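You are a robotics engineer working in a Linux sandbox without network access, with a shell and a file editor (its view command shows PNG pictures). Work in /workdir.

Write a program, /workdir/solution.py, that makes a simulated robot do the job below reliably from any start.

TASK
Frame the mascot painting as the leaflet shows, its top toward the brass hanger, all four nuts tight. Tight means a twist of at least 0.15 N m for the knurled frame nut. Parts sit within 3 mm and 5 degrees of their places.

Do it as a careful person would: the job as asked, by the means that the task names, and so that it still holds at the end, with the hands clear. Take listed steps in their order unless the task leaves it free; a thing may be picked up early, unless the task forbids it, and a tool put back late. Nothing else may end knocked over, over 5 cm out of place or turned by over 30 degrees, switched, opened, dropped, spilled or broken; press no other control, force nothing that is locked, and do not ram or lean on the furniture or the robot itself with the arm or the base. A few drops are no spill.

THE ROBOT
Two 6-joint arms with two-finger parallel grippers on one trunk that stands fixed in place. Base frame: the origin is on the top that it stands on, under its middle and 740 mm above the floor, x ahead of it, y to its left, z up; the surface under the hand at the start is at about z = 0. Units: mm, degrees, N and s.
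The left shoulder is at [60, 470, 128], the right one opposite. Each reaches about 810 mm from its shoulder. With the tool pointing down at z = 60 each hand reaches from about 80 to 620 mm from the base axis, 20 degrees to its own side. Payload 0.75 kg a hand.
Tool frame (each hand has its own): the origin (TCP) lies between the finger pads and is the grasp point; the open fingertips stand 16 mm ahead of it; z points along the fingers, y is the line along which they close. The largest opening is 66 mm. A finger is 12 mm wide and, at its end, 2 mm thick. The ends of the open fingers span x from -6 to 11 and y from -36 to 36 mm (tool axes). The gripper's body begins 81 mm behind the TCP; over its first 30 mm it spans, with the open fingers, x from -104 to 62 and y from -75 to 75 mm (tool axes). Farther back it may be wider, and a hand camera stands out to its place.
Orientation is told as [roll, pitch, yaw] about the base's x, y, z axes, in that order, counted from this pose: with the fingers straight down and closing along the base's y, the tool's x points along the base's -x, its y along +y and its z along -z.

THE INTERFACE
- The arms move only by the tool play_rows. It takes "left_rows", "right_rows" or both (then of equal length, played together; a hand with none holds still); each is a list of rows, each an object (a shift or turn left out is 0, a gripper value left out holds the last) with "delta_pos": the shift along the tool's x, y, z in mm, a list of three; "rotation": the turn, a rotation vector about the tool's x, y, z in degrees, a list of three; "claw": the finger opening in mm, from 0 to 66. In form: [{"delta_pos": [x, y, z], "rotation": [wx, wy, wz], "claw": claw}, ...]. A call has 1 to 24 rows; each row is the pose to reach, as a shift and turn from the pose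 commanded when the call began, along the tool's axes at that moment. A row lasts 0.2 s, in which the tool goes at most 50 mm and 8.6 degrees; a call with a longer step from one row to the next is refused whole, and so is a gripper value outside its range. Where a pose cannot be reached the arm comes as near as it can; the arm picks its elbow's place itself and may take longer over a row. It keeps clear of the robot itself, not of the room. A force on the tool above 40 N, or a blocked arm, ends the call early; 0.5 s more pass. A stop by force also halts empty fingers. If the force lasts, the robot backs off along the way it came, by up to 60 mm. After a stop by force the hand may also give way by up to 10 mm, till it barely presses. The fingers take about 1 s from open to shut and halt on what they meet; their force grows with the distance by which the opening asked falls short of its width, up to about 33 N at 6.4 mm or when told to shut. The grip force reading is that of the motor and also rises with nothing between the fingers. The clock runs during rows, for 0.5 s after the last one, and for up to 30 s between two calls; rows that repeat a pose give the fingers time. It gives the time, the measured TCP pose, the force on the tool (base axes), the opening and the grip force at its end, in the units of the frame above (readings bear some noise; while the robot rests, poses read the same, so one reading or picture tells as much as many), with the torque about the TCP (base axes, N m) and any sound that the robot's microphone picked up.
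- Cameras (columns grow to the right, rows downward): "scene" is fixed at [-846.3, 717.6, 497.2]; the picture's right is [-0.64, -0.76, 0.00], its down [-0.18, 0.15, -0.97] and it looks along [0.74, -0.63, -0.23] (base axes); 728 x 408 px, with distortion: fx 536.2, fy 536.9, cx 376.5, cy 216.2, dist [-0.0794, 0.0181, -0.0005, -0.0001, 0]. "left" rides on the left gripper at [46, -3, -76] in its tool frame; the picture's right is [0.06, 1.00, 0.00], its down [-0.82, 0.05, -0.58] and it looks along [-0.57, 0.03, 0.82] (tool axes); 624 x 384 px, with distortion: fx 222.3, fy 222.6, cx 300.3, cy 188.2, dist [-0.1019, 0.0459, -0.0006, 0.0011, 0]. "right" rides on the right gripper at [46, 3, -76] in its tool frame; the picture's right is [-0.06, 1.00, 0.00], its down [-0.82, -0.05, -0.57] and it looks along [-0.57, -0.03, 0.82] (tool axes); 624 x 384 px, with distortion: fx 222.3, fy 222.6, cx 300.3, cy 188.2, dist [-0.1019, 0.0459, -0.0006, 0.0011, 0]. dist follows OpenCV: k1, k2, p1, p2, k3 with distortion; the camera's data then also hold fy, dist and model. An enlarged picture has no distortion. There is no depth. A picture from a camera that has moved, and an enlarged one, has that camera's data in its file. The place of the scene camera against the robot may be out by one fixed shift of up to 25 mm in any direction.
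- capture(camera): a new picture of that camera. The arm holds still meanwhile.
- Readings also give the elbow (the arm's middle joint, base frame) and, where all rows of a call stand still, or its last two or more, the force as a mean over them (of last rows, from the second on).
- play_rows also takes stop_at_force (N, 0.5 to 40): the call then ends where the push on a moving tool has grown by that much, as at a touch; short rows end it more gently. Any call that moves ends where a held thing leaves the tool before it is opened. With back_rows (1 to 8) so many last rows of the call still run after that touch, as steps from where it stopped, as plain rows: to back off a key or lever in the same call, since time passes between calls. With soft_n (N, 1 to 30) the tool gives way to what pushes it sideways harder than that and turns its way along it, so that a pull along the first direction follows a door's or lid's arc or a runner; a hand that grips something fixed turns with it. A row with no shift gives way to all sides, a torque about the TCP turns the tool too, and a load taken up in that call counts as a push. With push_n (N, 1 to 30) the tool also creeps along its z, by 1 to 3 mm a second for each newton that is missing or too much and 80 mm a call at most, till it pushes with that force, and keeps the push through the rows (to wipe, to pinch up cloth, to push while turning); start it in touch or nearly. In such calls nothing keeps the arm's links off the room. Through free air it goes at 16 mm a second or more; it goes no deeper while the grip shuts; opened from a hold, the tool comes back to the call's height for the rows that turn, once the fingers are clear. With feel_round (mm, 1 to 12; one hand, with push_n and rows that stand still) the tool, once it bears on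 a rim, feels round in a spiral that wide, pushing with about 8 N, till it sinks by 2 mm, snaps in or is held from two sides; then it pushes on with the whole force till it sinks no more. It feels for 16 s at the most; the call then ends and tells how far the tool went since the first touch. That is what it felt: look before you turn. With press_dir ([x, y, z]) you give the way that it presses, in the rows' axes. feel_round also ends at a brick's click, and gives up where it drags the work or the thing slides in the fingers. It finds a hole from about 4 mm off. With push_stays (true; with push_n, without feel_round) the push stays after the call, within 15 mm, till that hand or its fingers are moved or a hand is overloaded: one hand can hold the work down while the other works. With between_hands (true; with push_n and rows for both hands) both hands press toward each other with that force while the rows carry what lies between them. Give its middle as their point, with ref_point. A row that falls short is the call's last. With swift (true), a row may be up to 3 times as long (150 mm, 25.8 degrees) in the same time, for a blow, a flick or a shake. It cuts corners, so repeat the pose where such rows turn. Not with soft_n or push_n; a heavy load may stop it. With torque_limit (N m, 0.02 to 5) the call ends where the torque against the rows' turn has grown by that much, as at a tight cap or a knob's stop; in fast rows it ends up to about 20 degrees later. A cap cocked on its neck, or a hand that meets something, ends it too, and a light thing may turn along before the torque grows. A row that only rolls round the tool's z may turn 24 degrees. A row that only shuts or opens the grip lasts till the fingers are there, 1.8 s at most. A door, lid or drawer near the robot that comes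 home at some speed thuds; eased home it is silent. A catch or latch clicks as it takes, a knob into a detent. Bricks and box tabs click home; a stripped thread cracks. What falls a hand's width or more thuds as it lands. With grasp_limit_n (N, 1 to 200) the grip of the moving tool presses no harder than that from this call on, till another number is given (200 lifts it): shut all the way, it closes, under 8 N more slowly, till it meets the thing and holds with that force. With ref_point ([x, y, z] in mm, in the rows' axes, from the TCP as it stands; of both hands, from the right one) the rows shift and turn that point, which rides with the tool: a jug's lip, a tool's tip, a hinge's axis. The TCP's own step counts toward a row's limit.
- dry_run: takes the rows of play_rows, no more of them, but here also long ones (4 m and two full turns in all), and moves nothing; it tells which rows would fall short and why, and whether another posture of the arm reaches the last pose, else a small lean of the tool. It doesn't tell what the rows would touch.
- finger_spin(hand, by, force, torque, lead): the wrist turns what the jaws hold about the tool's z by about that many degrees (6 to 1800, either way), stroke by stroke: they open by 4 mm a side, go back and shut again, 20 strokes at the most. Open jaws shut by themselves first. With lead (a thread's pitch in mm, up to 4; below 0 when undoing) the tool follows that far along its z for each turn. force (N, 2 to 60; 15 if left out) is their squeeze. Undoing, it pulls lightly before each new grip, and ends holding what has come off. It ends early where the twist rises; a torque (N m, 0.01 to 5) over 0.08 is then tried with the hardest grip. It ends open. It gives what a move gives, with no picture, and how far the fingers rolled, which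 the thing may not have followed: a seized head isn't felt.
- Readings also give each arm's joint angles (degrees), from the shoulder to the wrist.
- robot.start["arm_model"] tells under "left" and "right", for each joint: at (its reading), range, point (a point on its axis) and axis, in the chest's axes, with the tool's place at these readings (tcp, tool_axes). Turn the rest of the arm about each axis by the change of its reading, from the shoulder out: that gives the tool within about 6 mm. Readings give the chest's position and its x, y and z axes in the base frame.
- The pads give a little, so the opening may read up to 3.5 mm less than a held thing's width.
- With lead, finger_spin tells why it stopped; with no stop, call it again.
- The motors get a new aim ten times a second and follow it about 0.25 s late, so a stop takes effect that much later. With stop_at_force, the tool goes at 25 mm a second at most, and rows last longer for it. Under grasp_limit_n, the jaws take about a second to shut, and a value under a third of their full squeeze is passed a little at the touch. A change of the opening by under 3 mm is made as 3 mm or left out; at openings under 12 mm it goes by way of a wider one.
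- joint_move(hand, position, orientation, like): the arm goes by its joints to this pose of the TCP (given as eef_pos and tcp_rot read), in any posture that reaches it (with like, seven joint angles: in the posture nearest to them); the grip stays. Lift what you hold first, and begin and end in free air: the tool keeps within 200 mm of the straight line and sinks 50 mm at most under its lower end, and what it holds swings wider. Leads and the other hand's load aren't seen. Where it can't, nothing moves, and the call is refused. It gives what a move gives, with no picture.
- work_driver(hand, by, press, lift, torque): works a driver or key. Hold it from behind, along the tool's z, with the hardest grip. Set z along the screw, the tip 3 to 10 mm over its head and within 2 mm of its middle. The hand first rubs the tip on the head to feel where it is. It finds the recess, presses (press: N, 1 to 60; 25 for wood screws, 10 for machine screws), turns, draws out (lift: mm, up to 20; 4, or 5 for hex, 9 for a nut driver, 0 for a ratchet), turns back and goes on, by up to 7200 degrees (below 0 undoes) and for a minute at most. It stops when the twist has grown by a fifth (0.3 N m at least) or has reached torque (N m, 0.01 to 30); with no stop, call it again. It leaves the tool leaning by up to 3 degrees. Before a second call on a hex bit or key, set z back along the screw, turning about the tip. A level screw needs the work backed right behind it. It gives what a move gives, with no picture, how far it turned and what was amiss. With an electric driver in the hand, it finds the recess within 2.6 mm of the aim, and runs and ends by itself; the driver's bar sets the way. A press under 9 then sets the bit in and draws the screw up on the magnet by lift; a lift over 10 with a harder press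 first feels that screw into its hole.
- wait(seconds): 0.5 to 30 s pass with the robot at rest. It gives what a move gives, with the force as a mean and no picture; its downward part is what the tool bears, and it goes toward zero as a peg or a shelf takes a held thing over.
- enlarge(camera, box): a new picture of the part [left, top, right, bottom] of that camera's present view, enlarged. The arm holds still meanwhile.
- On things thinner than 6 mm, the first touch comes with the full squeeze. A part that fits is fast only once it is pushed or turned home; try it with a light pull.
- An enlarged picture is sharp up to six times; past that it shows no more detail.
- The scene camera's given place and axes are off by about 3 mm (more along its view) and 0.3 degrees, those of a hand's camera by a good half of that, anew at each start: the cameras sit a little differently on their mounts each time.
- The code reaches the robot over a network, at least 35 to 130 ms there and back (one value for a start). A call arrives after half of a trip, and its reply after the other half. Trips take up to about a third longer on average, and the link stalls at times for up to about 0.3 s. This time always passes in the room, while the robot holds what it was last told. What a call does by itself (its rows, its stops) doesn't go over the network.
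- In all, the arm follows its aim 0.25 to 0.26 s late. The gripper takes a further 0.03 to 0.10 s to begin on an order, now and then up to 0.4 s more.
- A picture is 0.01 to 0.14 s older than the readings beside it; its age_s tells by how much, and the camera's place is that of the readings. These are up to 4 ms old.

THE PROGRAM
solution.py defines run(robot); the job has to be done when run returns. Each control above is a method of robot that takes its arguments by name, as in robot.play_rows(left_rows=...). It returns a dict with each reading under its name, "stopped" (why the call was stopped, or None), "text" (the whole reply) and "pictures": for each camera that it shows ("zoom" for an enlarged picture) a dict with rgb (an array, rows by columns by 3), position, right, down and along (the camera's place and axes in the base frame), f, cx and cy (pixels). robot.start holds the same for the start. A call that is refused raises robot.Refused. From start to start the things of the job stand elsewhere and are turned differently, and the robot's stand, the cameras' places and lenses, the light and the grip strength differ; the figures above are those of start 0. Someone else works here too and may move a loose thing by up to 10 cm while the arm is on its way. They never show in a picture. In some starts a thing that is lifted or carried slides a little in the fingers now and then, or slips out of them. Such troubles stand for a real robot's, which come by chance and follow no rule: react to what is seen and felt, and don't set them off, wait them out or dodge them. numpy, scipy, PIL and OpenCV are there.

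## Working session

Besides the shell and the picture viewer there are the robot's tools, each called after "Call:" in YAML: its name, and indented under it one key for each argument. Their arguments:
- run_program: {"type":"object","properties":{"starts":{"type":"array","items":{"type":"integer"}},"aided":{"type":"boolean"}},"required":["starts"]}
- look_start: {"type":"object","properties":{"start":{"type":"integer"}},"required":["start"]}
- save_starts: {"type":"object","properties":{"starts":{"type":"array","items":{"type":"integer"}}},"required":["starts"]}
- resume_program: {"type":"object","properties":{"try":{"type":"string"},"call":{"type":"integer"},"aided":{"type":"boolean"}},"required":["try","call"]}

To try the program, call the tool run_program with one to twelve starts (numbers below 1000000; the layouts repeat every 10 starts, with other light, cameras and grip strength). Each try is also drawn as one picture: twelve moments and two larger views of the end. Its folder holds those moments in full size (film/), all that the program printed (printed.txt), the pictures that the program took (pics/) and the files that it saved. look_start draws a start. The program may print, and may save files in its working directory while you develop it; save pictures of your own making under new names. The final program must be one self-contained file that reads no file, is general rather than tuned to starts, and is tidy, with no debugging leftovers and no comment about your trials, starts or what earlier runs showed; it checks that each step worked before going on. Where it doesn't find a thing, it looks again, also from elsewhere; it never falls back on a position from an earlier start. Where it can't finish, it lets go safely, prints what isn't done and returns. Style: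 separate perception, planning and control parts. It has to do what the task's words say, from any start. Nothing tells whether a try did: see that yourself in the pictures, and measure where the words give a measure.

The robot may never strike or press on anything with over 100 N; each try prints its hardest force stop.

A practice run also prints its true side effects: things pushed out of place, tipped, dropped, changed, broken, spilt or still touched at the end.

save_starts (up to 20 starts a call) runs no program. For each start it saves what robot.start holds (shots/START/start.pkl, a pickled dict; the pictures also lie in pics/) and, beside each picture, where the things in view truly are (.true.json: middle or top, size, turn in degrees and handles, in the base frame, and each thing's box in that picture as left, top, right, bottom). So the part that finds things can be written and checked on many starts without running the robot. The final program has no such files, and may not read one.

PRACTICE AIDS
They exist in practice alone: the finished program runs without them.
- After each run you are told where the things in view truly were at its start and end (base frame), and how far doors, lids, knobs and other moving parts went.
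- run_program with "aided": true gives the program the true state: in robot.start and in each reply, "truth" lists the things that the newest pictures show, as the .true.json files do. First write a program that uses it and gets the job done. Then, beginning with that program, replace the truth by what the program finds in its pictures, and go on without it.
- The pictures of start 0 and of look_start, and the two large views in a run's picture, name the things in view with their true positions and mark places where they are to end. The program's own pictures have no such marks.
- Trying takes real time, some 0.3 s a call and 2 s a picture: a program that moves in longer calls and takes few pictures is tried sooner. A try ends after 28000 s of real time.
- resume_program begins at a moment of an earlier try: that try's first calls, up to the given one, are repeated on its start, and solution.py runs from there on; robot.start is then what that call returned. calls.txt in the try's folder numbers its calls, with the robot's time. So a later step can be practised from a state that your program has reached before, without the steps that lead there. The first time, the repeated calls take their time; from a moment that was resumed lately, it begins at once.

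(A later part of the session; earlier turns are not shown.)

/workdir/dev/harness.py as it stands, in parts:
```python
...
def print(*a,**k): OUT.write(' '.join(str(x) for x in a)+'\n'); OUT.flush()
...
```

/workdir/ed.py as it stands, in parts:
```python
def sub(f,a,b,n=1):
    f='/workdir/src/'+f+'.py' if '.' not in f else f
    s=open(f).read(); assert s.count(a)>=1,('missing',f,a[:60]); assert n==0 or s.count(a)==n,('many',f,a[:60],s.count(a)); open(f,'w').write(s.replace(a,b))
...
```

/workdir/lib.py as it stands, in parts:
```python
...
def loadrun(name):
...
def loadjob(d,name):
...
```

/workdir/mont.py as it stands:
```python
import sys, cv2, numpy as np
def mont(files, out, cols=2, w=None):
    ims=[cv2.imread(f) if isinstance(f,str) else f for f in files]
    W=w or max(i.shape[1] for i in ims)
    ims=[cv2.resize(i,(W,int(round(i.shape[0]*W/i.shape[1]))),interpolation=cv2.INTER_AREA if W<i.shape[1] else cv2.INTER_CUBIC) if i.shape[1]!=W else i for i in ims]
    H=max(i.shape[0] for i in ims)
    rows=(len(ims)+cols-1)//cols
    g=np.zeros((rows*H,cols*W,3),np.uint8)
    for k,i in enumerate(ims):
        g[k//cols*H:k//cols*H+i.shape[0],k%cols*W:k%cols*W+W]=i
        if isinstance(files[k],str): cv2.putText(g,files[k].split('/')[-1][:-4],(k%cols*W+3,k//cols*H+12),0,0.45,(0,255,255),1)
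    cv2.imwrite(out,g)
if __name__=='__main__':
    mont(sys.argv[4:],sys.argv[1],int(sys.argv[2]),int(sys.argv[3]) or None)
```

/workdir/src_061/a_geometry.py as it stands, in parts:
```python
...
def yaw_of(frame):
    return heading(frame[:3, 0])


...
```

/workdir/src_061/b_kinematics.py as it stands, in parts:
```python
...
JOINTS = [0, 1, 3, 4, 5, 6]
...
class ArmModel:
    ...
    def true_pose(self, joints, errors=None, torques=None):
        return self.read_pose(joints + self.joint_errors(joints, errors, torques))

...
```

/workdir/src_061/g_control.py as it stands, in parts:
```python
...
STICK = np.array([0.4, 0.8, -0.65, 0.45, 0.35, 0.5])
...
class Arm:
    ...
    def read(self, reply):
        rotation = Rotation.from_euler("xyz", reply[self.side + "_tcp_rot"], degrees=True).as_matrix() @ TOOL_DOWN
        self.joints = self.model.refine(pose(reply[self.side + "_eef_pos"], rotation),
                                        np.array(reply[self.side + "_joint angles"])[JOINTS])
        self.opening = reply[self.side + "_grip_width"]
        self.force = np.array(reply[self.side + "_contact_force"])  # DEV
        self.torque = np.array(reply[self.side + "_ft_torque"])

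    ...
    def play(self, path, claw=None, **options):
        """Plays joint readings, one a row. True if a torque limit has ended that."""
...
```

```bash
cd /workdir && cat src/g_control.py src/j_run.py; cat src/xb.py; ls src
```

```text
# ======================================================================================
# Control: one arm
# ======================================================================================

ROW_SHIFT, ROW_TURN, CALL_ROWS = 38.0, 6.5, 24
WIDE_OPEN, FREE_AIR = 66.0, 190.0
# How far each joint lags before friction lets it go; the signs keep a shake of all joints small at the tool.
STICK = np.array([0.4, 0.8, -0.65, 0.45, 0.35, 0.5])
DRAG = np.array([0.3, 0.65, 0.55, 0.15, 0.2, 0.33])
SAG = np.array([0.16, 0.2, 0.8, 0.3])


class Arm:
    """Moves one arm. Poses are true ones, as far as its model knows."""

    def __init__(self, robot, side):
        self.robot, self.side = robot, side
        self.model = ArmModel(robot.start, side)
        self.partner = None
        self.hue = TABLE_HUE
        self.lead = np.zeros(6)
        self.way_back = []
        self.read(robot.start)
        self.goal_joints = self.joints
        self.command = self.command_for(self.joints)

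    @property
    def tool(self):
        return self.model.true_pose(self.joints)

    @property
    def goal(self):
        return self.model.true_pose(self.goal_joints)

    @property
    def roll_angle(self):
        return self.model.clockwise * self.joints[5]

    def read(self, reply):
        rotation = Rotation.from_euler("xyz", reply[self.side + "_tcp_rot"], degrees=True).as_matrix() @ TOOL_DOWN
        self.joints = self.model.refine(pose(reply[self.side + "_eef_pos"], rotation),
                                        np.array(reply[self.side + "_joint angles"])[JOINTS])
        self.opening = reply[self.side + "_grip_width"]
        self.force = np.array(reply[self.side + "_contact_force"])  # DEV
        self.torque = np.array(reply[self.side + "_ft_torque"])

    def ask(self, control, **arguments):
        try:
            return getattr(self.robot, control)(**arguments)
        except self.robot.Refused as refusal:
            raise Failure(f"{control} was refused: {refusal}") from refusal

    def call(self, control, **arguments):
        reply = self.ask(control, **arguments)
        self.read(reply)
        self.partner.read(reply)
        return reply

    def command_for(self, joints):
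        """The pose to ask for so that the soft joints come to rest at these readings."""
        return self.model.read_pose(joints + self.lead - np.r_[0, SAG * self.model.weight_torques(joints), 0])

    def take_over(self):
        """Goes on from where a stop has left the arm."""
        self.goal_joints, self.command = self.joints, self.command_for(self.joints)
        angles = Rotation.from_matrix(self.command[:3, :3] @ TOOL_DOWN).as_euler("xyz", degrees=True)
        with suppress(Failure):
            self.call("joint_move", hand=self.side, position=self.command[:3, 3].tolist(), orientation=angles.tolist(),
                      like=np.insert(self.joints, 2, 0.0).tolist())

    def rows_for(self, path, claw=None):
        steps = [step_between(self.command, self.command_for(joints)).tolist() for joints in path]
        fingers = {} if claw is None else {"claw": float(claw)}
        return {self.side + "_rows": [dict(delta_pos=six[:3], rotation=six[3:], **fingers) for six in steps]}

    def play(self, path, claw=None, **options):
        """Plays joint readings, one a row. True if a torque limit has ended that."""
        for first in range(0, len(path), CALL_ROWS):
            part = path[first:first + CALL_ROWS]
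            reply = self.call("play_rows", **self.rows_for(part, claw), **options)
            self.goal_joints, self.command = part[-1], self.command_for(part[-1])
            if reply["stopped"] or "out of reach" in reply["text"]:
                trace("STOP", self.tool[:3, 3], reply["stopped"], [line for line in reply["text"].split("\n") if "out of reach" in line])
                self.take_over()
                why = reply["stopped"] or "out of reach"
                if "torque grew" in why:
                    return True
                if "left the tool" in why:
                    self.way_back = []
                raise Failure(f"the {self.side} arm was stopped: {why}")
        return False

    def can_reach(self, way, claw, spare=6):
        """Whether the robot would let the hand go down through poses, with room to spare round the last two."""
        goals = way + [shifted(goal, offset) for goal in way[-2:] for offset in circle(spare, 6)]
        path = [posture_for(self.model, goal) for goal in goals]
        with suppress(Failure):
            require(all(joints is not None for joints in path), "no posture reaches that far")
            rolling = np.linspace(self.goal_joints, np.r_[self.goal_joints[:5], path[0][5]], 4)[1:]
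            return "fall short" not in self.ask("dry_run", **self.rows_for([*rolling, *path], claw))["text"]
        return False

    def follow(self, path, **options):
        """Plays a path with each joint asked ahead by its drag, and leaves the joints slack at the end."""
        last, lean, pushed = self.goal_joints, np.zeros(6), []
        for joints in path:
            lean = np.clip(lean + (joints - last) / 0.2, -1, 1)
            pushed.append(joints + lean * DRAG)
            last = joints
        return self.play(pushed + [pushed[-1], last], **options)

    def move(self, *goals, pace=ROW_SHIFT, **options):
        """Goes through poses along straight lines, by at most `pace` mm a row."""
        path = straight_path(self.model, self.goal_joints, goals, pace, min(ROW_TURN, pace / 3))
        if path is None:
            raise Failure(f"the {self.side} arm can't reach {np.round(goals[-1][:3, 3])}")
        return self.follow(path, **options)

    def travel(self, goal, **options):
        """Goes by the joints, through free air, to a pose that points more or less down."""
        joints = posture_for(self.model, goal)
        if joints is None:
            raise Failure(f"the {self.side} arm can't reach {np.round(goal[:3, 3])}")
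        return self.follow(free_path(self.model, self.goal_joints, joints, ROW_SHIFT, ROW_TURN), **options)

    def settle(self, within):
        """Shakes the joints free of friction and learns their lag, till the tool is that near to its goal."""
        goal = self.goal_joints
        for gain in (0.8, 0.5):
            self.play([goal + STICK * size * (-1) ** k for k, size in enumerate(np.linspace(2.0, 0.6, 8))] + [goal])
            self.lead = self.lead + gain * (goal - self.joints)
            if np.linalg.norm((self.tool - self.goal)[:3, 3]) < within:
                break

    def centre(self, points, within, tries=12):
        """Nudges the joints toward their goal till points of the tool stand that near to theirs, seen from above."""
        goal = self.goal_joints
        for attempt in range(tries):
            miss = carry(self.tool, points) - carry(self.goal, points)
            if np.linalg.norm(miss * [1, 1, 0.3], axis=-1).max() < within * (1 + attempt / tries):
                return True
            error = goal - self.joints
            self.lead = np.clip(self.lead + 0.4 * error, -1.5, 1.5)
            push = 0.7 * DRAG * np.clip(error / 0.25, -1, 1)
            self.play([goal + push, goal + push, goal])
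        return False

    def raised(self, joints, point, height):
        """The joints with a point of the tool raised by the shoulder alone."""
        return joints + np.eye(6)[1] * height / self.model.slope(joints, point)[2, 1]

    def poise(self, contact, points, gap, within):
        """Goes to where lower() by `gap` will bring the tool to the contact pose."""
        joints = self.model.joints_for(contact, self.goal_joints)
        if joints is None:
            raise Failure(f"the {self.side} arm can't reach {np.round(contact[:3, 3])}")
        self.move(self.model.true_pose(self.raised(joints, np.mean(points, 0), gap)), pace=10)
        return self.centre(points, within)

    def lower(self, point, drop, pace=1.5):
        """Lowers a point of the tool by the shoulder alone, so that friction keeps the other joints where
        they are. What stops it early is pressed with about a newton for each millimetre that is missing."""
        first = self.goal_joints
        return self.follow(list(np.linspace(first, self.raised(first, point, -drop), 2 + int(abs(drop) / pace))[1:]))

    def stir(self, radius):
        """Goes twice round a small level circle, and back to its middle."""
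        ring = circle(radius, 8)
        self.move(*(shifted(self.goal, offset) for offset in np.vstack([ring, 0.6 * ring, np.zeros(3)])))

    def roll(self, angle, pace=23.0, **options):
        """Turns the last joint alone, to the given angle."""
        first, last = self.goal_joints, self.model.rolled(self.goal_joints, angle)
        return self.play(list(np.linspace(first, last, 2 + int(abs(last[5] - first[5]) / pace))[1:]), **options)

    def swing(self, point, angle, **options):
        """Turns the upright hand clockwise about a point of the tool."""
        axis, parts = carry(self.goal, point), np.linspace(0, angle, 2 + int(abs(angle) / 6))[1:]
        return self.move(*(swung(self.goal, axis, -part * UP) for part in parts), **options)

    def swing_to_stop(self, point, angle, torque):
        """The same, but only till that torque stands against it. The robot counts the torque from the start
        of each call, so the wrist eases off between calls."""
        while angle > 20:
            if self.swing(point, min(angle, 120), torque_limit=torque):
                return True
            self.swing(point, -15)
            angle -= 105
        return False

    def twist(self, point, angle):
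        """The same by one small step. Gives the torque that stands against it then."""
        joints = self.model.joints_for(swung(self.goal, carry(self.goal, point), -angle * UP), self.goal_joints)
        require(joints is not None, f"the {self.side} wrist can't turn any further")
        self.play([joints])
        return self.torque[2]

    def grip(self, claw):
        self.call("play_rows", **{self.side + "_rows": [{"claw": float(claw)}]})
        if claw:
            self.way_back = []
        return self.opening

    def withdraw(self):
        """Draws the hand back along its fingers, and up into free air."""
        if self.goal[2, 3] < FREE_AIR - 5:
            back = backed(self.goal, 45)
            self.move(back, shifted(back, max(FREE_AIR - back[2, 3], 0) * UP), pace=18)

    def let_go(self):
        """Sets what the hand carries down where it was taken, opens and withdraws."""
        with suppress(Failure):
            if self.way_back and self.opening > 1:
                self.move(shifted(self.goal, max(self.way_back[0][2, 3] - self.goal[2, 3], 0) * UP), pace=10)
                if self.way_back[0][2, 2] < -0.5:
                    self.travel(self.way_back[0])
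                self.move(*self.way_back, pace=8)
        if self.opening < WIDE_OPEN - 20:
            self.grip(max(self.opening + 8, NUT_OPENING))
        self.withdraw()

    def park(self):
        place = down_pose([130, 270 * np.sign(self.model.points[0, 1]), 330])
        if self.opening < WIDE_OPEN - 3 or np.abs(step_between(self.goal, place)).max() > 12:
            self.travel(place, claw=WIDE_OPEN)

    def view_of(self, picture):
        joints = self.model.refine(camera_pose(picture) @ inverse(self.model.read_mount), self.joints)
        view = View(picture, self.model.true_pose(joints) @ self.model.mount(), self.hue, self.model.mount(), self.opening)
        view.joints = joints
        for piece in hand_pieces(self.partner.opening):
            if view.depth(carry(self.partner.tool, piece)).min() > 20:
                view.hide(carry(self.partner.tool, piece))
        return view

    def look(self):
        return self.view_of(self.ask("capture", camera=self.side)["pictures"][self.side])

    def zoom(self, points):
        """An enlarged picture that takes in the given points."""
        lens = self.model.lens
        local = carry(inverse(self.tool @ self.model.mount()), points)
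        pixels = cv2.projectPoints(local, np.zeros(3), np.zeros(3), lens["matrix"], lens["dist"])[0][:, 0]
        size = np.minimum(np.max(np.ptp(pixels, axis=0) / lens["size"]), 1) * lens["size"]
        corner = np.clip((pixels.min(0) + pixels.max(0) - size) / 2, 0, lens["size"] - size)
        window = np.round(np.r_[corner, corner + size]).astype(int).tolist()
        return self.view_of(self.ask("enlarge", camera=self.side, box=window)["pictures"]["zoom"])


def run(robot):
    job = Job(robot)
    try:
        job.do()
    except Failure as failure:
        print(f"Stopped, because {failure}. Not done: {job.undone()}.")
    else:
        print("The painting is framed and all four nuts are tight.")
    finally:
        job.stand_clear()
a_geometry.py
b_kinematics.py
c_parts.py
d_vision.py
e_find.py
f_plan.py
g_control.py
i_job.py
j_run.pycat: src/xb.py: No such file or directory
```

```bash
cd /workdir && cat build.py; ls; ls dev 2>/dev/null; grep -n "^def \|^class \|    def " src/d_vision.py src/a_geometry.py | cut -c1-170
```

```text
import sys,glob,base64,zlib,pickle
src=''.join(open(f).read() for f in sorted(glob.glob('/workdir/src/[a-z]_*.py'))).rstrip()+'\n'
if len(sys.argv)>1:
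    st=''
    if len(sys.argv)>2:
        d=open(sys.argv[2],'rb').read(); st=base64.b64encode(zlib.compress(d)).decode(); print('resume at call',pickle.loads(d)[0])
    src+='\nSTATE=%r\n'%st+open('/workdir/dev/harness.py').read()+open('/workdir/dev/%s.py'%sys.argv[1]).read()
else:
    import re
    src=''.join(l for l in src.splitlines(True) if not re.match(r'\s*(trace|show|checkpoint)\(',l) and '# DEV' not in l)
    src=re.sub(r'\n{4,}','\n\n\n',src)
    assert not re.search(r'\b(trace|show|checkpoint|truth|pickle|sys)\b|\.number',src), re.findall(r'.*\b(?:trace|show|checkpoint|truth|sys)\b.*',src)
compile(src,'solution.py','exec'); open('/workdir/solution.py','w').write(src); print(src.count('\n'),'lines')
a2.py
build.py
c1.py
cal1.py
cal10.pkl
calls.py
calt.py
dev
drift.py
dry.py
e1.py
e2.py
e3.py
e4.py
e5.py
ed.py
fn1.py
fn2.py
fn3.py
hue1.py
k1.py
last.sh
layouts.py
lib.py
lint.py
m.png
mont.py
moves.py
nutset.pkl
nutset.py
o.sh
old
olddev.py
pane1.py
pane2.py
pane3.py
paneset.pkl
paneset.py
pics
plotlay.py
runs
shots
slides.py
slips.py
solution.py
src
src_033
src_040
src_048
src_050
src_057
src_059
src_061
start0
summ.sh
sw1.py
t.png
t1.py
t2.py
t3.py
t4.py
t5.py
t6.py
t7.py
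t8.py
t9.py
v1.png
v_lay.png
vw.py
harness.py
x1.py
x10.py
x11.py
x12.py
x13.py
x2.py
x3.py
x4.py
x5.py
x6.py
x7.py
x8.py
x9.py
xa.py
xb.py
src/d_vision.py:13:class View:
src/d_vision.py:16:    def __init__(self, picture, camera, hue=TABLE_HUE, mount=None, opening=0.0):
src/d_vision.py:32:    def _straighten(self, dist, border=20):
src/d_vision.py:33:        def matrix():
src/d_vision.py:43:    def eye(self):
src/d_vision.py:46:    def depth(self, points):
src/d_vision.py:49:    def project(self, points):
src/d_vision.py:53:    def on_level(self, pixels, height):
src/d_vision.py:59:    def hide(self, corners):
src/d_vision.py:64:    def hide_bold_edges(self):
src/d_vision.py:70:    def shows(self, points):
src/d_vision.py:73:    def hues(self):
src/d_vision.py:78:    def mask(self, name):
src/d_vision.py:96:    def share(self, name, points):
src/d_vision.py:102:def read_pixels(image, pixels, how=cv2.INTER_LINEAR):
src/d_vision.py:109:def table_hue(view):
src/d_vision.py:120:class Edges:
src/d_vision.py:123:    def __init__(self, middle, along, out, length):
src/d_vision.py:126:    def __add__(self, other):
src/d_vision.py:129:    def __radd__(self, _):
src/d_vision.py:132:    def arrays(self):
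src/d_vision.py:135:    def only(self, keep):
src/d_vision.py:138:    def moved(self, shift):
src/d_vision.py:141:    def carried(self, frame):
src/d_vision.py:144:    def flipped(self):
src/d_vision.py:147:    def facing(self, eye):
src/d_vision.py:151:def line_edges(first, last, out, spacing=8.0):
src/d_vision.py:160:def rectangle_edges(half, spacing=8.0):
src/d_vision.py:165:def circle(radius, count):
src/d_vision.py:170:def circle_edges(centre, radius, count):
src/d_vision.py:175:def outline(contour, thickness, eye):
src/d_vision.py:181:def near_rim(contour, thickness, eye):
src/d_vision.py:185:def flank_edges(foot, height, radius, eye, spacing=4.0):
src/d_vision.py:191:def find_edges(view, frame, edges, colour, reach, faint):
src/d_vision.py:221:class Fit:
src/d_vision.py:224:    def __init__(self, frame, information, in_sight, matched):
src/d_vision.py:229:def fit_edges(views, model, guess, spread, reaches, begin=None, faint=2.5):
src/d_vision.py:243:        def misses(trial):
src/d_vision.py:259:def fit_nearby(view, model, guess, spread, reach, pitch, reaches):
src/d_vision.py:266:def top_map(views, colour, height, low, high, cell):
src/d_vision.py:278:def search_flat(views, colour, height, half, window=None, low=(-200, -650), high=(620, 550), yaws=range(-90, 90, 5)):
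src/d_vision.py:296:def search_standing(views, samples, centre, reach, yaws):
src/d_vision.py:318:def search_rectangles(view, frame, halves, reach, swing):
src/a_geometry.py:25:class Failure(Exception):
src/a_geometry.py:29:def require(condition, complaint):
src/a_geometry.py:34:def unit(v):
src/a_geometry.py:39:def turn(vector):
src/a_geometry.py:44:def turn_of(matrix):
src/a_geometry.py:49:def pose(place=(0, 0, 0), rotation=None):
src/a_geometry.py:57:def flat_pose(place, yaw):
src/a_geometry.py:61:def heading(vector):
src/a_geometry.py:65:def yaw_of(frame):
src/a_geometry.py:69:def levelled(frame, height):
src/a_geometry.py:73:def angle_between(a, b):
src/a_geometry.py:77:def inverse(frame):
src/a_geometry.py:81:def carry(frame, points):
src/a_geometry.py:86:def shifted(frame, shift):
src/a_geometry.py:91:def swung(frame, point, vector):
src/a_geometry.py:96:def step(six):
src/a_geometry.py:101:def step_between(first, second):
src/a_geometry.py:107:def tool_pose(place, pointing, side):
src/a_geometry.py:114:def down_pose(place, yaw=0.0, pitch=0.0):
src/a_geometry.py:118:def rectangle(half, z=0.0):
src/a_geometry.py:123:def box(half, low, high):
src/a_geometry.py:127:def lattice(xs, ys, zs):
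src/a_geometry.py:131:def around(point, radius):
```

```bash
cd /workdir && grep -n "^locate\|slide panel\|^panel\|RETRY\|CHECKPOINT" runs/061_start163/out.txt | cut -c1-190; grep "^sight" runs/061_start163/out.txt | tail -2 | cut -c1-200
```

```text
1:panel 0.84 [148.  38.] -5.0
15:locate 18 0.9 0.89 [ 0.39 -1.15 -0.02] [-0.77  1.75  0.13 -0.03 -0.08  0.01] [170.8   45.96] [([174.0, 50.0, 61.0], -90.0)]
16:CHECKPOINT cal call 55 t 85.8 views 19
37:CHECKPOINT painting call 120 t 198.6 views 37
55:CHECKPOINT mount call 172 t 289.9 views 51
73:CHECKPOINT pane call 229 t 388.6 views 66
77:locate 72 0.84 0.69 [-2.58  0.25 -0.21] [ 1.16 -0.53  1.63  0.02  0.3   0.02] [170.36  45.15] [([174.0, 50.0, 61.0], -90.0)]
87:CHECKPOINT framed call 264 t 442.1 views 80
88:locate 81 0.89 0.91 [0.28 0.06 0.  ] [-0.4  -1.01  0.49 -0.06  0.17  0.14] [171.62  44.59] [([174.0, 50.0, 61.0], -90.0)]
95:locate 89 0.87 0.83 [0.27 0.59 0.08] [-0.61 -0.78  0.18  0.01  0.22 -0.02] [171.43  44.67] [([174.0, 50.0, 61.0], -90.0)]
130:locate 106 0.87 0.86 [ 2.37 -5.96  2.65] [ 0.32  1.61  0.59  0.03  0.05 -0.65] [174.23  40.45] [([177.0, 44.0, 61.0], -88.0)]
132:locate 108 0.79 0.82 [-0.28 -1.2   0.64] [ 0.15  1.55  0.92  0.1  -0.15 -0.62] [174.19  40.49] [([177.0, 44.0, 61.0], -88.0)]
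133:slide panel [-3.16  6.08 -2.12]
134:locate 110 0.75 0.83 [-1.61  1.48 -0.81] [ 0.19  1.51  0.89  0.08 -0.04 -0.5 ] [172.72  42.9 ] [([175.0, 47.0, 61.0], -89.0)]
135:slide panel [-1.94  3.52 -0.81]
136:locate 112 0.75 0.83 [-0.92  3.05 -0.62] [ 0.26  1.41  0.62  0.08 -0.13 -0.38] [172.07  46.87] [([175.0, 50.0, 61.0], -90.0)]
137:slide panel [-1.3  -0.62  0.19]
138:locate 114 0.77 0.84 [-0.26 -1.25  0.37] [ 0.03  1.64  0.59  0.11 -0.15 -0.4 ] [171.87  46.91] [([174.0, 50.0, 61.0], -90.0)]
139:slide panel [-1.09 -0.66  0.22]
140:locate 116 0.77 0.84 [-0.51 -1.29  0.39] [ 0.47  1.61  0.63  0.11 -0.14 -0.37] [171.85  46.89] [([174.0, 50.0, 61.0], -90.0)]
141:slide panel [-1.08 -0.62  0.2 ]
142:locate 118 0.77 0.84 [-0.62 -1.23  0.4 ] [ 0.47  1.54  0.69  0.1  -0.12 -0.43] [171.72  46.84] [([174.0, 50.0, 61.0], -90.0)]
143:slide panel [-0.97 -0.55  0.23]
144:locate 120 0.76 0.84 [-0.65 -1.38  0.38] [ 0.63  1.62  0.71  0.1  -0.14 -0.37] [171.74  46.69] [([174.0, 50.0, 61.0], -90.0)]
145:slide panel [-0.98 -0.38  0.22]
146:locate 122 0.76 0.84 [-0.55 -1.31  0.38] [ 0.45  1.67  0.73  0.13 -0.15 -0.37] [171.67  46.66] [([174.0, 50.0, 61.0], -90.0)]
147:slide panel [-0.91 -0.33  0.21]
148:locate 124 0.85 0.86 [-0.54 -1.1   0.59] [ 0.38  1.46  0.58  0.06 -0.1  -0.6 ] [171.54  46.6 ] [([174.0, 50.0, 61.0], -90.0)]
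149:CHECKPOINT tight1 call 460 t 717.2 views 125
150:locate 126 0.82 0.86 [ 0.8  -0.01 -0.32] [-0.28 -0.81  0.44 -0.17  0.02  0.31] [172.11  45.47] [([174.0, 50.0, 61.0], -90.0)]
162:locate 136 0.85 0.84 [-1.    0.13 -0.71] [ 0.5   0.63  0.45  0.01 -0.07  0.72] [171.69  46.51] [([174.0, 50.0, 61.0], -90.0)]
194:locate 149 0.81 0.83 [ 4.99  7.94 -1.11] [ 0.38  0.95  0.45  0.04 -0.05  0.7 ] [177.05  55.21] [([180.0, 58.0, 61.0], -91.0)]
196:locate 151 0.7 0.82 [ 0.23 -1.43 -0.43] [ 0.3   1.3   0.4   0.02 -0.05  0.43] [177.64  54.86] [([180.0, 58.0, 61.0], -91.0)]
197:slide panel [-6.88 -8.74  0.62]
198:locate 153 0.7 0.81 [-1.98 -6.91 -0.15] [ 0.02  1.66  0.5   0.07 -0.03  0.02] [175.73  49.4 ] [([178.0, 53.0, 61.0], -91.0)]
199:slide panel [-4.98 -3.21  0.74]
200:locate 155 0.69 0.84 [-2.21 -5.29  0.31] [ 0.06  1.7   0.31  0.04 -0.05 -0.31] [173.63  45.52] [([176.0, 49.0, 61.0], -91.0)]
201:slide panel [-2.84  0.56  0.74]
202:locate 157 0.7 0.82 [-0.58 -1.15  0.31] [ 0.01  1.4   0.44  0.05 -0.06 -0.31] [173.07  45.6 ] [([176.0, 49.0, 61.0], -91.0)]
203:slide panel [-2.3   0.54  0.74]
204:locate 159 0.69 0.82 [-0.46 -1.67  0.66] [-0.    1.57  0.42  0.08 -0.02 -0.45] [172.63  45.25] [([175.0, 49.0, 61.0], -91.0)]
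205:slide panel [-1.87  0.89  0.53]
206:locate 161 0.7 0.83 [-1.6  -1.74  0.29] [ 0.07  1.4   0.64 -0.07 -0.03 -0.1 ] [171.15  44.67] [([174.0, 48.0, 61.0], -90.0)]
207:slide panel [-0.41  1.52  0.33]
208:locate 163 0.73 0.83 [-0.68 -0.2  -0.41] [ 0.38  1.31  0.34  0.07 -0.05  0.56] [170.93  45.48] [([174.0, 49.0, 61.0], -90.0)]
209:locate 165 0.8 0.83 [-0.01 -1.11 -0.42] [ 0.28  0.99  0.67  0.01 -0.07  0.41] [171.24  45.16] [([174.0, 49.0, 61.0], -90.0)]
210:CHECKPOINT tight2 call 653 t 999.4 views 166
211:locate 167 0.8 0.84 [ 0.29  0.27 -0.19] [-0.42 -0.99  0.46 -0.18  0.07  0.2 ] [171.19  44.11] [([174.0, 49.0, 61.0], -90.0)]
218:locate 175 0.79 0.82 [0.55 0.76 0.04] [-0.59 -0.97  0.41 -0.19  0.12 -0.09] [171.27  44.22] [([174.0, 49.0, 61.0], -90.0)]
245:locate 188 0.76 0.81 [-2.04 -2.84 -1.98] [ 0.09  1.12  0.32  0.02 -0.13  0.29] [169.49  42.77] [([172.0, 46.0, 61.0], -92.0)]
246:CHECKPOINT tight3 call 789 t 1240.0 views 189
247:locate 190 0.79 0.83 [ 0.39  0.05 -0.14] [-0.31 -1.15  0.09 -0.06  0.17  0.23] [169.52  41.5 ] [([172.0, 46.0, 61.0], -92.0)]
259:locate 200 0.81 0.82 [-0.45  0.44 -0.75] [ 0.19  0.68  0.17 -0.02 -0.12  0.69] [169.38  42.69] [([172.0, 46.0, 61.0], -92.0)]
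286:locate 213 0.77 0.81 [ 4.74  2.47 -3.36] [-0.09  1.2   0.24 -0.06 -0.14 -0.09] [174.15  46.19] [([177.0, 48.0, 61.0], -95.0)]
288:locate 215 0.7 0.8 [ 0.19 -1.24 -0.02] [-0.01  1.2   0.34 -0.04 -0.25 -0.03] [174.3   46.05] [([176.0, 48.0, 61.0], -96.0)]
289:slide panel [-3.41 -0.29  5.39]
290:locate 217 0.72 0.81 [ 3.46 -1.13  2.95] [-0.05  1.28  0.76 -0.02 -0.17 -0.11] [177.58  45.78] [([180.0, 48.0, 61.0], -93.0)]
291:slide panel [-6.82  0.26  2.54]
292:locate 219 0.68 0.82 [-1.84 -1.49  1.03] [ 0.33  1.42  0.74  0.   -0.1  -0.17] [176.08  45.39] [([179.0, 49.0, 61.0], -92.0)]
293:slide panel [-5.34  0.78  1.68]
294:locate 221 0.65 0.84 [-2.25 -0.78  1.6 ] [ 0.14  1.57  0.47  0.07 -0.05 -0.61] [174.    45.86] [([177.0, 49.0, 61.0], -91.0)]
295:slide panel [-3.24  0.3   0.68]
296:locate 223 0.64 0.84 [-1.03 -1.44  1.08] [ 0.19  1.54  0.53  0.04 -0.07 -0.7 ] [173.18  45.7 ] [([176.0, 49.0, 61.0], -90.0)]
297:slide panel [-2.41  0.49  0.3 ]
298:locate 225 0.67 0.82 [-0.29 -1.08  0.6 ] [ 0.28  1.39  0.43  0.01 -0.11 -0.58] [173.2   45.73] [([176.0, 49.0, 61.0], -90.0)]
299:slide panel [-2.41  0.4   0.28]
300:locate 227 0.66 0.82 [-7.55  0.01  1.42] [ 0.6   1.63  0.5   0.05  0.04 -0.51] [166.22  47.11] [([169.0, 51.0, 61.0], -89.0)]
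301:slide panel [ 4.48 -1.06 -0.63]
302:locate 229 0.69 0.85 [-0.36 -0.81  0.67] [ 0.29  1.43  0.23  0.1   0.   -0.66] [166.2   47.48] [([169.0, 51.0, 61.0], -89.0)]
303:slide panel [ 4.53 -1.53 -0.65]
304:locate 231 0.78 0.85 [-0.4  -1.19  0.8 ] [ 0.34  1.22  0.14  0.06 -0.05 -0.79] [166.17  47.35] [([169.0, 51.0, 61.0], -89.0)]
306:locate 233 0.69 0.83 [ 0.1  -0.59  0.48] [ 0.03  1.37  0.24  0.1  -0.04 -0.48] [166.27  48.04] [([169.0, 51.0, 61.0], -89.0)]
307:slide panel [ 4.47 -2.08 -0.65]
308:locate 235 0.69 0.83 [-0.   -1.22  0.32] [-0.06  1.38  0.25  0.1   0.09 -0.32] [166.22  48.03] [([169.0, 51.0, 61.0], -89.0)]
309:slide panel [ 4.47 -2.07 -0.66]
310:locate 237 0.68 0.84 [-0.07 -2.47  0.78] [ 0.42  1.56  0.15  0.06 -0.01 -0.69] [166.65  46.96] [([169.0, 50.0, 61.0], -89.0)]
311:slide panel [ 4.11 -1.07 -0.75]
312:locate 239 0.69 0.85 [ 0.3  -2.01  0.57] [ 0.31  1.59  0.33  0.06 -0.   -0.48] [167.28  46.46] [([170.0, 50.0, 61.0], -89.0)]
313:slide panel [ 3.47 -0.47 -0.83]
314:locate 241 0.7 0.84 [-0.08 -1.44  0.63] [ 0.25  1.68  0.38  0.08 -0.   -0.66] [167.48  46.52] [([170.0, 50.0, 61.0], -89.0)]
315:slide panel [ 3.26 -0.48 -0.8 ]
316:locate 243 0.7 0.86 [-0.41 -1.4   0.58] [ 0.53  1.53  0.39  0.08 -0.   -0.66] [167.63  46.43] [([170.0, 50.0, 61.0], -89.0)]
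317:slide panel [ 3.11 -0.38 -0.72]
318:locate 245 0.67 0.82 [ 6.06 -3.61 -0.24] [ 0.1   1.65  0.54  0.   -0.19 -0.57] [173.9   44.39] [([176.0, 48.0, 61.0], -90.0)]
319:slide panel [-3.08  1.81  0.08]
320:locate 247 0.68 0.86 [-0.14 -1.34  0.28] [ 0.14  1.49  0.5   0.04 -0.07 -0.45] [173.9   44.26] [([176.0, 48.0, 61.0], -90.0)]
321:slide panel [-3.13  1.93  0.25]
322:locate 249 0.76 0.84 [-0.12 -0.59  0.51] [ 0.23  1.31  0.58  0.01 -0.12 -0.68] [174.04  44.71] [([177.0, 48.0, 61.0], -91.0)]
324:locate 251 0.67 0.83 [-0.42 -1.34  0.67] [ 0.4   1.46  0.22  0.03 -0.11 -0.6 ] [174.04  44.55] [([177.0, 48.0, 61.0], -90.0)]
325:slide panel [-3.2   1.48  0.35]
326:locate 253 0.66 0.84 [-0.6  -0.99  0.49] [ 0.27  1.46  0.2   0.01 -0.14 -0.68] [173.68  44.9 ] [([176.0, 48.0, 61.0], -91.0)]
327:slide panel [-2.83  1.1   0.54]
328:locate 255 0.66 0.82 [-0.27 -1.03  0.56] [ 0.15  1.45  0.24  0.07 -0.06 -0.54] [173.51  45.23] [([176.0, 48.0, 61.0], -91.0)]
329:slide panel [-2.71  0.82  0.52]
330:locate 257 0.66 0.82 [-0.19 -1.31  0.6 ] [ 0.18  1.6   0.24  0.07 -0.07 -0.57] [173.49  45.38] [([176.0, 49.0, 61.0], -91.0)]
331:slide panel [-2.68  0.68  0.5 ]
332:locate 259 0.66 0.82 [-0.24 -1.18  0.52] [ 0.2   1.44  0.12  0.06 -0.14 -0.51] [173.44  45.49] [([176.0, 49.0, 61.0], -91.0)]
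333:slide panel [-2.58  0.51  0.49]
334:locate 261 0.66 0.84 [-0.33 -1.51  0.51] [ 0.14  1.55  0.37  0.04 -0.12 -0.52] [173.19  45.44] [([176.0, 49.0, 61.0], -91.0)]
335:slide panel [-2.38  0.66  0.49]
336:locate 263 0.66 0.84 [-1.06 -0.95  0.47] [ 0.3   1.51  0.59  0.04 -0.12 -0.52] [172.42  45.8 ] [([175.0, 49.0, 61.0], -91.0)]
337:slide panel [-1.64  0.41  0.54]
338:locate 265 0.64 0.8 [-7.69  0.25  1.13] [ 1.11  1.54  0.5   0.05 -0.05 -0.16] [165.84  47.29] [([169.0, 51.0, 61.0], -90.0)]
339:slide panel [ 4.9  -1.22 -0.43]
340:CHECKPOINT tight4 call 1049 t 1572.6 views 266
sight 0.81 [1.8 0.7 1.2 1.6 0.9 0.9 1.1 1.2 1.2 1.4 1.8 1.3] [157.18  45.52] 0.69
sight 0.93 [1.8 0.6 1.2 1.7 1.  0.9 1.1 1.2 1.2 1.4 1.8 1.3 0.7] [157.19  45.36] 0.69
```

```bash
cd /workdir && python3 calls.py 061_start163 215 248 | grep -v "capture\|enlarge" | awk '{ $0=$0; print }' | sed -E 's/ +[0-9]+ nut \[[^]]*\]//' | grep -v " p 0 " | cut -c1-110 | head -60; cat calls.py; cat slides.py; cat dev/xb.py
```

```text
exec(open('lib.py').read())
np.set_printoptions(precision=1)
st,log,V=loadrun(sys.argv[1]); job=loadjob(V.dir,'cal')
a,b=V.meta[int(sys.argv[2])]['call'],V.meta[int(sys.argv[3])]['call']; s=V.meta[int(sys.argv[2])]['side']; M=getattr(job,s).model
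for i in range(a-1,b):
    n,kw,r=log[i]
    if n not in('play_rows','joint_move'): print(i+1,n); continue
    q=np.array(r[s+'_joint angles'])[JOINTS]; T=M.true_pose(q)
    if T[2,3]>200: break
    nut=min([t['centre'] for t in r['truth'] if 'nut' in t['name']] or [[0,0,0]],key=lambda c:np.linalg.norm(c-T[:3,3]))
    print(*[str(x).replace('  ',' ') for x in (i+1,n[0],len(kw.get(s+'_rows',[])),T[:3,3],round(q[5]),'nut',np.array(nut).astype(int),'F',np.round(r[s+'_contact_force']).astype(int),r[s+'_ft_torque'][2],r[s+'_grip_width'],(r['stopped'] or '')[28:50])])
import re,sys,glob,numpy as np
for d in sorted(glob.glob('runs/%s*'%sys.argv[1])):
    L=open(d+'/out.txt',errors='ignore').read().split('\n'); out=[]; last=None; ask=None
    for l in L:
        if l.startswith('locate'):
            m=re.search(r'\[([^\[\]]*)\] \[\(\[([^\]]*)\], (-?[\d.]+)',l)
            if not m: continue
            est=np.array(m.group(1).split(),float); tr=np.array(m.group(2).split(','),float)[:2]
            if ask is not None: out.append('(%.0f,%.0f,%.1f>%.0f,%.0f)'%(*ask,*(est-last))); ask=None
            last=est
        if l.startswith('slide panel'): ask=np.array(re.search(r'\[(.*)\]',l).group(1).split(),float)
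        if l.startswith('CHECKPOINT tight'): out.append('|')
    print(d[-3:],''.join(out))
def experiment(job):
    job.assemble(); print("DONE")
```

```bash
cd /workdir && cat > sl2.py <<'E'
exec(open('lib.py').read())
np.set_printoptions(precision=1,suppress=True)
st,log,V=loadrun(sys.argv[1]); job=loadjob(V.dir,'cal'); M=job.right.model
a,b=V.meta[int(sys.argv[2])]['call'],V.meta[int(sys.argv[3])]['call']
for i in range(a-1,b):
    n,kw,r=log[i]
    if n!='play_rows' or 'right_rows' not in kw: continue
    q=np.array(r['right_joint angles'])[JOINTS]; T=M.true_pose(q)
    p=[(t['centre'][:2],t.get('turn_deg',t.get('turn'))) for t in r['truth'] if 'back' in t['name']]
    print(i+1,len(kw['right_rows']),T[:3,3],round(yaw_of(T)%360-180,1),q,'F',np.round(r['right_contact_force']).astype(int),r['right_ft_torque'][2],r['right_grip_width'],p[:1])
E
python3 sl2.py 061_start163 215 248 | cut -c1-170; python3 slides.py 061 | cut -c1-600
```

```text
932 7 [160.2 -40.8  79.8] -1.2 [74.9 20.8 90.3  4.3 70.  81.7] F [ 0 -1  0] -0.22 27.3 [([180.0, 48.0], None)]
936 5 [160.6 -40.6  79.8] 0.6 [74.9 20.8 90.3  4.2 69.9 79.9] F [ 1 -4 -1] -0.34 27.5 [([179.0, 49.0], None)]
940 4 [160.  -41.1  79.8] 1.7 [75.  20.8 90.3  4.1 70.1 78.9] F [ 0 -4  0] -0.51 27.5 [([177.0, 49.0], None)]
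944 3 [159.  -40.6  79.8] 2.4 [75.1 20.8 90.3  4.2 70.  78.3] F [2 0 0] -0.5 27.5 [([176.0, 49.0], None)]
948 3 [159.  -40.6  79.8] 2.5 [75.1 20.8 90.3  4.2 70.  78.2] F [ 1 -2  0] -0.35 27.5 [([176.0, 49.0], None)]
952 3 [154.  -39.4  79.8] 3.4 [75.9 20.8 90.3  3.9 70.  78.2] F [2 0 0] -0.28 27.5 [([169.0, 51.0], None)]
956 4 [153.3 -39.3  79.8] 3.3 [75.9 20.8 90.3  4.1 70.  78.2] F [ 1 -1  0] -0.16 27.5 [([169.0, 51.0], None)]
960 4 [153.3 -39.3  79.8] 3.4 [75.9 20.8 90.3  4.1 70.  78.1] F [1 0 1] -0.03 27.5 [([169.0, 51.0], None)]
961 1 [152.1 -38.7  79.8] 3.3 [75.9 20.8 90.3  4.5 69.9 78.1] F [0 4 1] -0.06 45.6 [([169.0, 51.0], None)]
962 9 [153.  -39.4 191.7] 3.4 [75.9 16.2 75.4  4.2 89.2 78.1] F [ 0 -1  0] 0.0 45.6 [([169.0, 51.0], None)]
966 3 [153.1 -37.4 180.2] 1.7 [75.9 17.  76.4  4.3 87.8 79.8] F [-2 -1 -1] 0.03 45.6 [([169.0, 51.0], None)]
967 4 [152.7 -37.5 105.3] 1.6 [75.9 19.5 87.2  4.4 74.4 79.8] F [-1 -4  0] 0.05 45.6 [([169.0, 51.0], None)]
968 3 [153.3 -37.7 105.2] 1.6 [75.9 19.5 87.2  4.2 74.4 79.9] F [1 2 0] 0.07 45.6 [([169.0, 51.0], None)]
969 6 [153.6 -38.4  80.3] 1.5 [75.8 21.  89.9  4.3 70.3 79.9] F [-1 -2  0] -0.06 45.6 [([169.0, 51.0], None)]
970 1 [154.3 -38.5  80.3] 1.3 [75.8 21.  89.9  4.1 70.3 80.1] F [-1  0  2] -0.08 27.3 [([169.0, 51.0], None)]
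974 4 [153.6 -38.6  79.8] 1.4 [75.8 20.8 90.3  4.3 69.8 80. ] F [-1 -2  0] 0.06 27.3 [([169.0, 51.0], None)]
978 4 [154.2 -39.5  79.9] 1.3 [75.7 20.6 90.6  4.3 69.6 80. ] F [-2 -2  1] 0.11 27.5 [([169.0, 51.0], None)]
982 3 [155.8 -40.1  79.6] 0.9 [75.4 20.7 90.5  4.5 69.8 80. ] F [-1  3  0] 0.27 27.3 [([170.0, 50.0], None)]
986 3 [155.7 -40.3  79.2] 0.5 [75.4 20.7 90.6  4.5 69.7 80.4] F [-2  2 -1] 0.41 27.5 [([170.0, 50.0], None)]
990 3 [155.7 -40.2  79.9] 0.2 [75.4 20.6 90.6  4.5 69.7 80.7] F [-3  6  1] 0.47 27.5 [([170.0, 50.0], None)]
994 3 [160.7 -42.4  79.9] -1.0 [74.7 20.6 90.6  4.5 70.  81.2] F [-2  1  0] 0.4 27.5 [([176.0, 48.0], None)]
998 3 [160.7 -42.4  79.9] -1.2 [74.7 20.6 90.6  4.5 70.  81.4] F [-2 -3  0] 0.32 27.5 [([176.0, 48.0], None)]
1002 3 [160.4 -41.8  79.4] -1.3 [74.8 20.8 90.4  4.4 70.1 81.6] F [-1 -2  1] 0.22 27.5 [([177.0, 48.0], None)]
1003 1 [160.7 -41.9  79.4] -1.7 [74.8 20.8 90.4  4.3 70.1 82.1] F [ 0 -2  0] 0.05 45.6 [([177.0, 48.0], None)]
1004 9 [161.9 -38.5 192. ] -2.0 [74.8 16.5 74.9  4.2 89.  82.4] F [1 4 0] -0.05 45.6 [([177.0, 48.0], None)]
157 ||(4,8,1.9>2,4)(1,3,0.5>1,3)|(2,4,0.3>1,1)(1,3,0.1>0,2)|
160 (13,-15,5.8>6,-12)(6,-5,0.5>3,-4)(3,-0,-0.3>1,-1)(1,0,-0.6>-0,-0)(1,0,-0.5>0,-0)(1,0,-0.3>2,0)|||(-6,5,3.6>-0,2)(-6,3,2.3>-2,2)(-4,1,0.6>-1,0)(-2,1,0.5>-2,2)|
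161 
162 |(1,7,2.3>3,3)(-2,3,0.7>1,1)(-2,2,0.1>-1,2)(-1,0,0.3>-0,0)||(-3,6,-0.1>-1,3)(-3,3,0.2>-0,3)(-2,-0,0.4>-0,0)(-2,-0,0.4>-0,0)(-2,-0,0.4>-0,-0)(-2,-0,0.5>-0,-0)(-1,-0,0.4>-0,-0)(-1,0,0.4>-0,0)|
163 (-3,6,-2.1>-1,2)(-2,4,-0.8>-1,4)(-1,-1,0.2>-0,0)(-1,-1,0.2>-0,-0)(-1,-1,0.2>-0,-0)(-1,-1,0.2>0,-0)(-1,-0,0.2>-0,-0)(-1,-0,0.2>-0,-0)|(-7,-9,0.6>-2,-5)(-5,-3,0.7>-2,-4)(-3,1,0.7>-1,0)(-2,1,0.7>-0,-0)(-2,1,0.5>-1,-1)(-0,2,0.3>-0,1)||(-3,-0,5.4>3,-0)(-7,0,2.5>-2,-0)(-5,1,1.7>-2,0)(-3,0,0.7>-1,-0)(-2,0,0.3>0,0)(-2,0,0.3>-7,1)(4,-1,-0.6>-0,0)(5,-2,-0.7>-0,-0)(4,-2,-0.7>-0,-0)(4,-2,-0.7>0,-1)(4,-1,-0.8>1,-0)(3,-0,-0.8>0,0)(3,-0,-0.8>0,-0)(3,-0,-0.7>6,-2)(-3,2,0.1>0,-0)(-3,2,0.2>0,0)(-3,1,0.3>-0,0)(-3,1,0.5>-0,0)(-3,1,0.5>-0,0)(-3,1,0.5>-0,0)(-3,1,0.5>-0,-0)(-2,1,0.5>-1,0)(-2,0,0.5>-7,1)|
164 |||(6,-2,-1.9>0,0)(6,-3,-1.9>1,-1)(4,-2,-1.0>0,-0)(4,-1,-0.7>0,-0)(4,-1,-0.4>6,-2)(-2,1,0.3>0,0)(-3,1,0.3>-0,0)(-3,1,0.3>-0,-0)(-3,3,0.3>0,0)(-3,2,0.3>-0,2)(-3,1,0.3>-0,-0)(-2,1,0.4>-0,0)(-2,0,0.3>-0,0)(-2,0,0.3>-1,1)(-1,-0,0.4>-0,0)(-1,-0,0.3>-0,0)|
165 |||(-3,-9,1.0>-2,-5)(-2,-4,0.6>-1,-3)(-0,-1,0.2>-0,-1)|
166 |||(-7,5,3.1>-1,3)(-6,2,1.7>-1,1)(-5,1,0.8>-1,1)(-4,0,0.5>-8,1)(4,-1,-0.3>0,0)(4,-1,-0.7>-0,-0)(4,-1,-0.8>0,-0)(4,-1,-0.8>0,-2)(4,2,-0.9>1,1)(3,0,-0.9>0,3)(3,-2,-0.6>0,0)(2,-2,-0.5>1,-1)(2,-1,-0.4>-0,-0)(2,-1,-0.3>1,0)(1,-1,-0.2>1,-2)|
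167 |(-1,7,2.3>0,2)(-1,4,1.5>-1,4)||(1,4,0.7>0,0)(1,4,0.6>0,3)|
168 |(-0,-8,-4.1>-2,-4)(2,-4,-1.4>1,-2)(1,-2,-0.4>0,-1)(1,-1,-0.2>-0,-0)(1,-1,-0.1>0,-0)(1,-0,-0.1>0,-0)(1,-0,-0.1>0,-0)|(-4,7,1.4>0,3)(-4,4,1.0>-1,4)(-3,0,0.3>-0,-0)(-3,0,0.3>-0,0)(-3,0,0.3>-0,2)(-3,-1,0.4>-0,0)(-3,-1,0.3>-1,-2)(-2,0,0.1>-0,-0)|(23,25,0.1>12,20)(12,4,-1.7>5,5)(6,-0,-0.9>2,1)(4,-1,-0.3>2,0)(2,-1,-0.1>3,1)(-1,-2,0.1>0,-0)(-2,-2,0.2>0,-2)(-2,0,0.2>-0,-0)(-26,-23,0.1>-13,-17)(-13,-6,1.6>-9,-6)(-4,1,0.5>-1,1)(-3,-1,0.5>-0,-1)(-3,1,0.4>-6,1)(4,-0,-0.3>-0,-0)(4,0,-0.3>-0,0)(4,0,-0.3>0,0)(9,-13,1.9>2,-9)(7,-5,-0.1>2,-4)(5,-0,-1.0>2,-2)(3,2,-1.0>1,1)(3,0,-0.8>1,-1)(1,1,-0.3>1,2)|
169 |||(-7,12,4.1>-1,7)(-5,5,1.9>-2,3)(-3,2,0.6>-2,3)(-1,-1,0.1>0,-1)(-1,-0,0.1>-0,0)(-1,-0,0.1>-0,0)|
171 |||(-2,0,3.1>2,-0)(-4,1,1.5>0,-0)(-4,1,1.1>-0,-1)(-4,2,0.8>-1,1)(-3,1,0.5>-1,1)(-2,0,0.2>-0,1)(-2,-1,0.2>0,-1)(-2,0,0.1>-3,1)|
```

```bash
cd /workdir && cat ed.py | head -30; python3 - <<'E'
from ed import *
sub('g_control','''    def settle(self, within):
        """Shakes the joints free of friction and learns their lag, till the tool is that near to its goal."""
        goal = self.goal_joints
        for gain in (0.8, 0.5):
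            self.play([goal + STICK * size * (-1) ** k for k, size in enumerate(np.linspace(2.0, 0.6, 8))] + [goal])
            self.lead = self.lead + gain * (goal - self.joints)
''','''    def shake(self):
        """Frees the joints of friction."""
        goal = self.goal_joints
        self.play([goal + STICK * size * (-1) ** k for k, size in enumerate(np.linspace(2.0, 0.6, 8))] + [goal])

    def settle(self, within):
        """Learns the lag of the joints, till the tool is that near to its goal."""
        for gain in (0.8, 0.5):
            self.shake()
            self.lead = self.lead + gain * (self.goal_joints - self.joints)
''')
E
grep -n "def shake" src/g_control.py; cat dev/harness.py
```

```text
def sub(f,a,b,n=1):
    f='/workdir/src/'+f+'.py' if '.' not in f else f
    s=open(f).read(); assert s.count(a)>=1,('missing',f,a[:60]); assert n==0 or s.count(a)==n,('many',f,a[:60],s.count(a)); open(f,'w').write(s.replace(a,b))
def between(f,a,b,new):
    f='/workdir/src/'+f+'.py' if '.' not in f else f
    s=open(f).read(); i=s.index(a); j=len(s) if b is None else s.index(b,i); open(f,'w').write(s[:i]+new+s[j:])
def add(f,new):
    f='/workdir/src/'+f+'.py'; s=open(f).read().rstrip('\n')+'\n'; open(f,'w').write(s+new.rstrip('\n')+'\n\n\n')
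126:    def shake(self):

import sys, pickle, base64, zlib, traceback, os, time
np.set_printoptions(suppress=True,linewidth=220,precision=2)
OUT=open('out.txt','w')
def print(*a,**k): OUT.write(' '.join(str(x) for x in a)+'\n'); OUT.flush()
class Recorder:
    def __init__(s,robot,count=0):
        s._r=robot; s.start=robot.start; s.Refused=robot.Refused; s.log=[]; s.count=count; s.truth={}; s.time=robot.start.get('time_s',0); s.last=robot.start
    def __getstate__(s): return {}
    def __setstate__(s,d): pass
    def __getattr__(s,name):
        if name.startswith('_'): raise AttributeError(name)
        def f(**kw):
            try: r=getattr(s._r,name)(**kw)
            except s.Refused as e:
                s.count+=REFUSED_COUNTS; s.log.append((name,kw,str(e))); print('REFUSED',name,str(e)[:200]); raise
            s.count+=1
            k=dict(r); k['pictures']={c:{a:b for a,b in p.items() if a!='rgb'} for c,p in r.get('pictures',{}).items()}
            s.log.append((name,kw,k)); s.time=r.get('time_s',s.time); s.last=r
            if r.get('truth'): s.truth=r['truth']
            return r
        return f
REFUSED_COUNTS=1
VIEWS=[]
_view_of=Arm.view_of
def view_of(self,picture):
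    v=_view_of(self,picture); VIEWS.append(dict(side=self.side,camera=v.camera.copy(),joints=v.joints,hue=v.hue,mount=self.model.mount(),opening=self.opening,call=self.robot.count,meta={a:b for a,b in picture.items() if a!='rgb'})); v.number=len(VIEWS)-1; return v
Arm.view_of=view_of
def checkpoint(job,name):
    pickle.dump((job.robot.count,state_of(job)),open('ck_%s.pkl'%name,'wb')); print('CHECKPOINT',name,'call',job.robot.count,'t',job.robot.time,'views',len(VIEWS))
def state_of(job):
    import io
    class P(pickle.Pickler):
        def persistent_id(s,o):
            if isinstance(o,Recorder): return 'robot'
            if isinstance(o,Plate): return 'plate:'+o.name
            if isinstance(o,type) and globals().get(o.__name__) is o and o.__module__==Arm.__module__: return 'class:'+o.__name__
    b=io.BytesIO(); P(b).dump(job); return b.getvalue()
def load_state(data,robot):
    import io
    class U(pickle.Unpickler):
        def persistent_load(s,i):
            if i=='robot': return robot
            if i.startswith('plate:'): return [p for p in (PANEL,)+LAYERS if p.name==i[6:]][0]
            return globals()[i[6:]]
    return U(io.BytesIO(data)).load()
def trace(*a): print(*[np.round(x,2) if isinstance(x,float) else x for x in a])
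def show(A,tag=''):
    print(tag,A.side[0],'t%.0f'%A.robot.time,'p',A.tool[:3,3].round(1),'dp',(A.tool-A.goal)[:3,3].round(1),'dq',A.joints-A.goal_joints,'F',A.force,'M',A.torque,'w',A.opening)
def truth(job,name):
    return [(t['centre'],t['yaw'],t['tilt'],t['foot_top_z']) for t in job.robot.truth if name in t['name']]
def run(robot):
    rec=Recorder(robot)
    try:
        if STATE:
            rec.count,data=pickle.loads(zlib.decompress(base64.b64decode(STATE))); job=load_state(data,rec); [job.__dict__.setdefault(k,v) for k,v in dict(tight=[],tried_grips=[],setbacks=0,riser=job.panel).items()]
        else: job=Job(rec)
        for a in (job.left,job.right): a.__dict__.setdefault('way_back',[])
        experiment(job)
    except Exception: print(traceback.format_exc())
    finally:
        pickle.dump((rec.start,rec.log,VIEWS),open('log.pkl','wb')); print('END t',rec.time,'calls',rec.count,'views',len(VIEWS),'cpu %.0f'%time.process_time())
```

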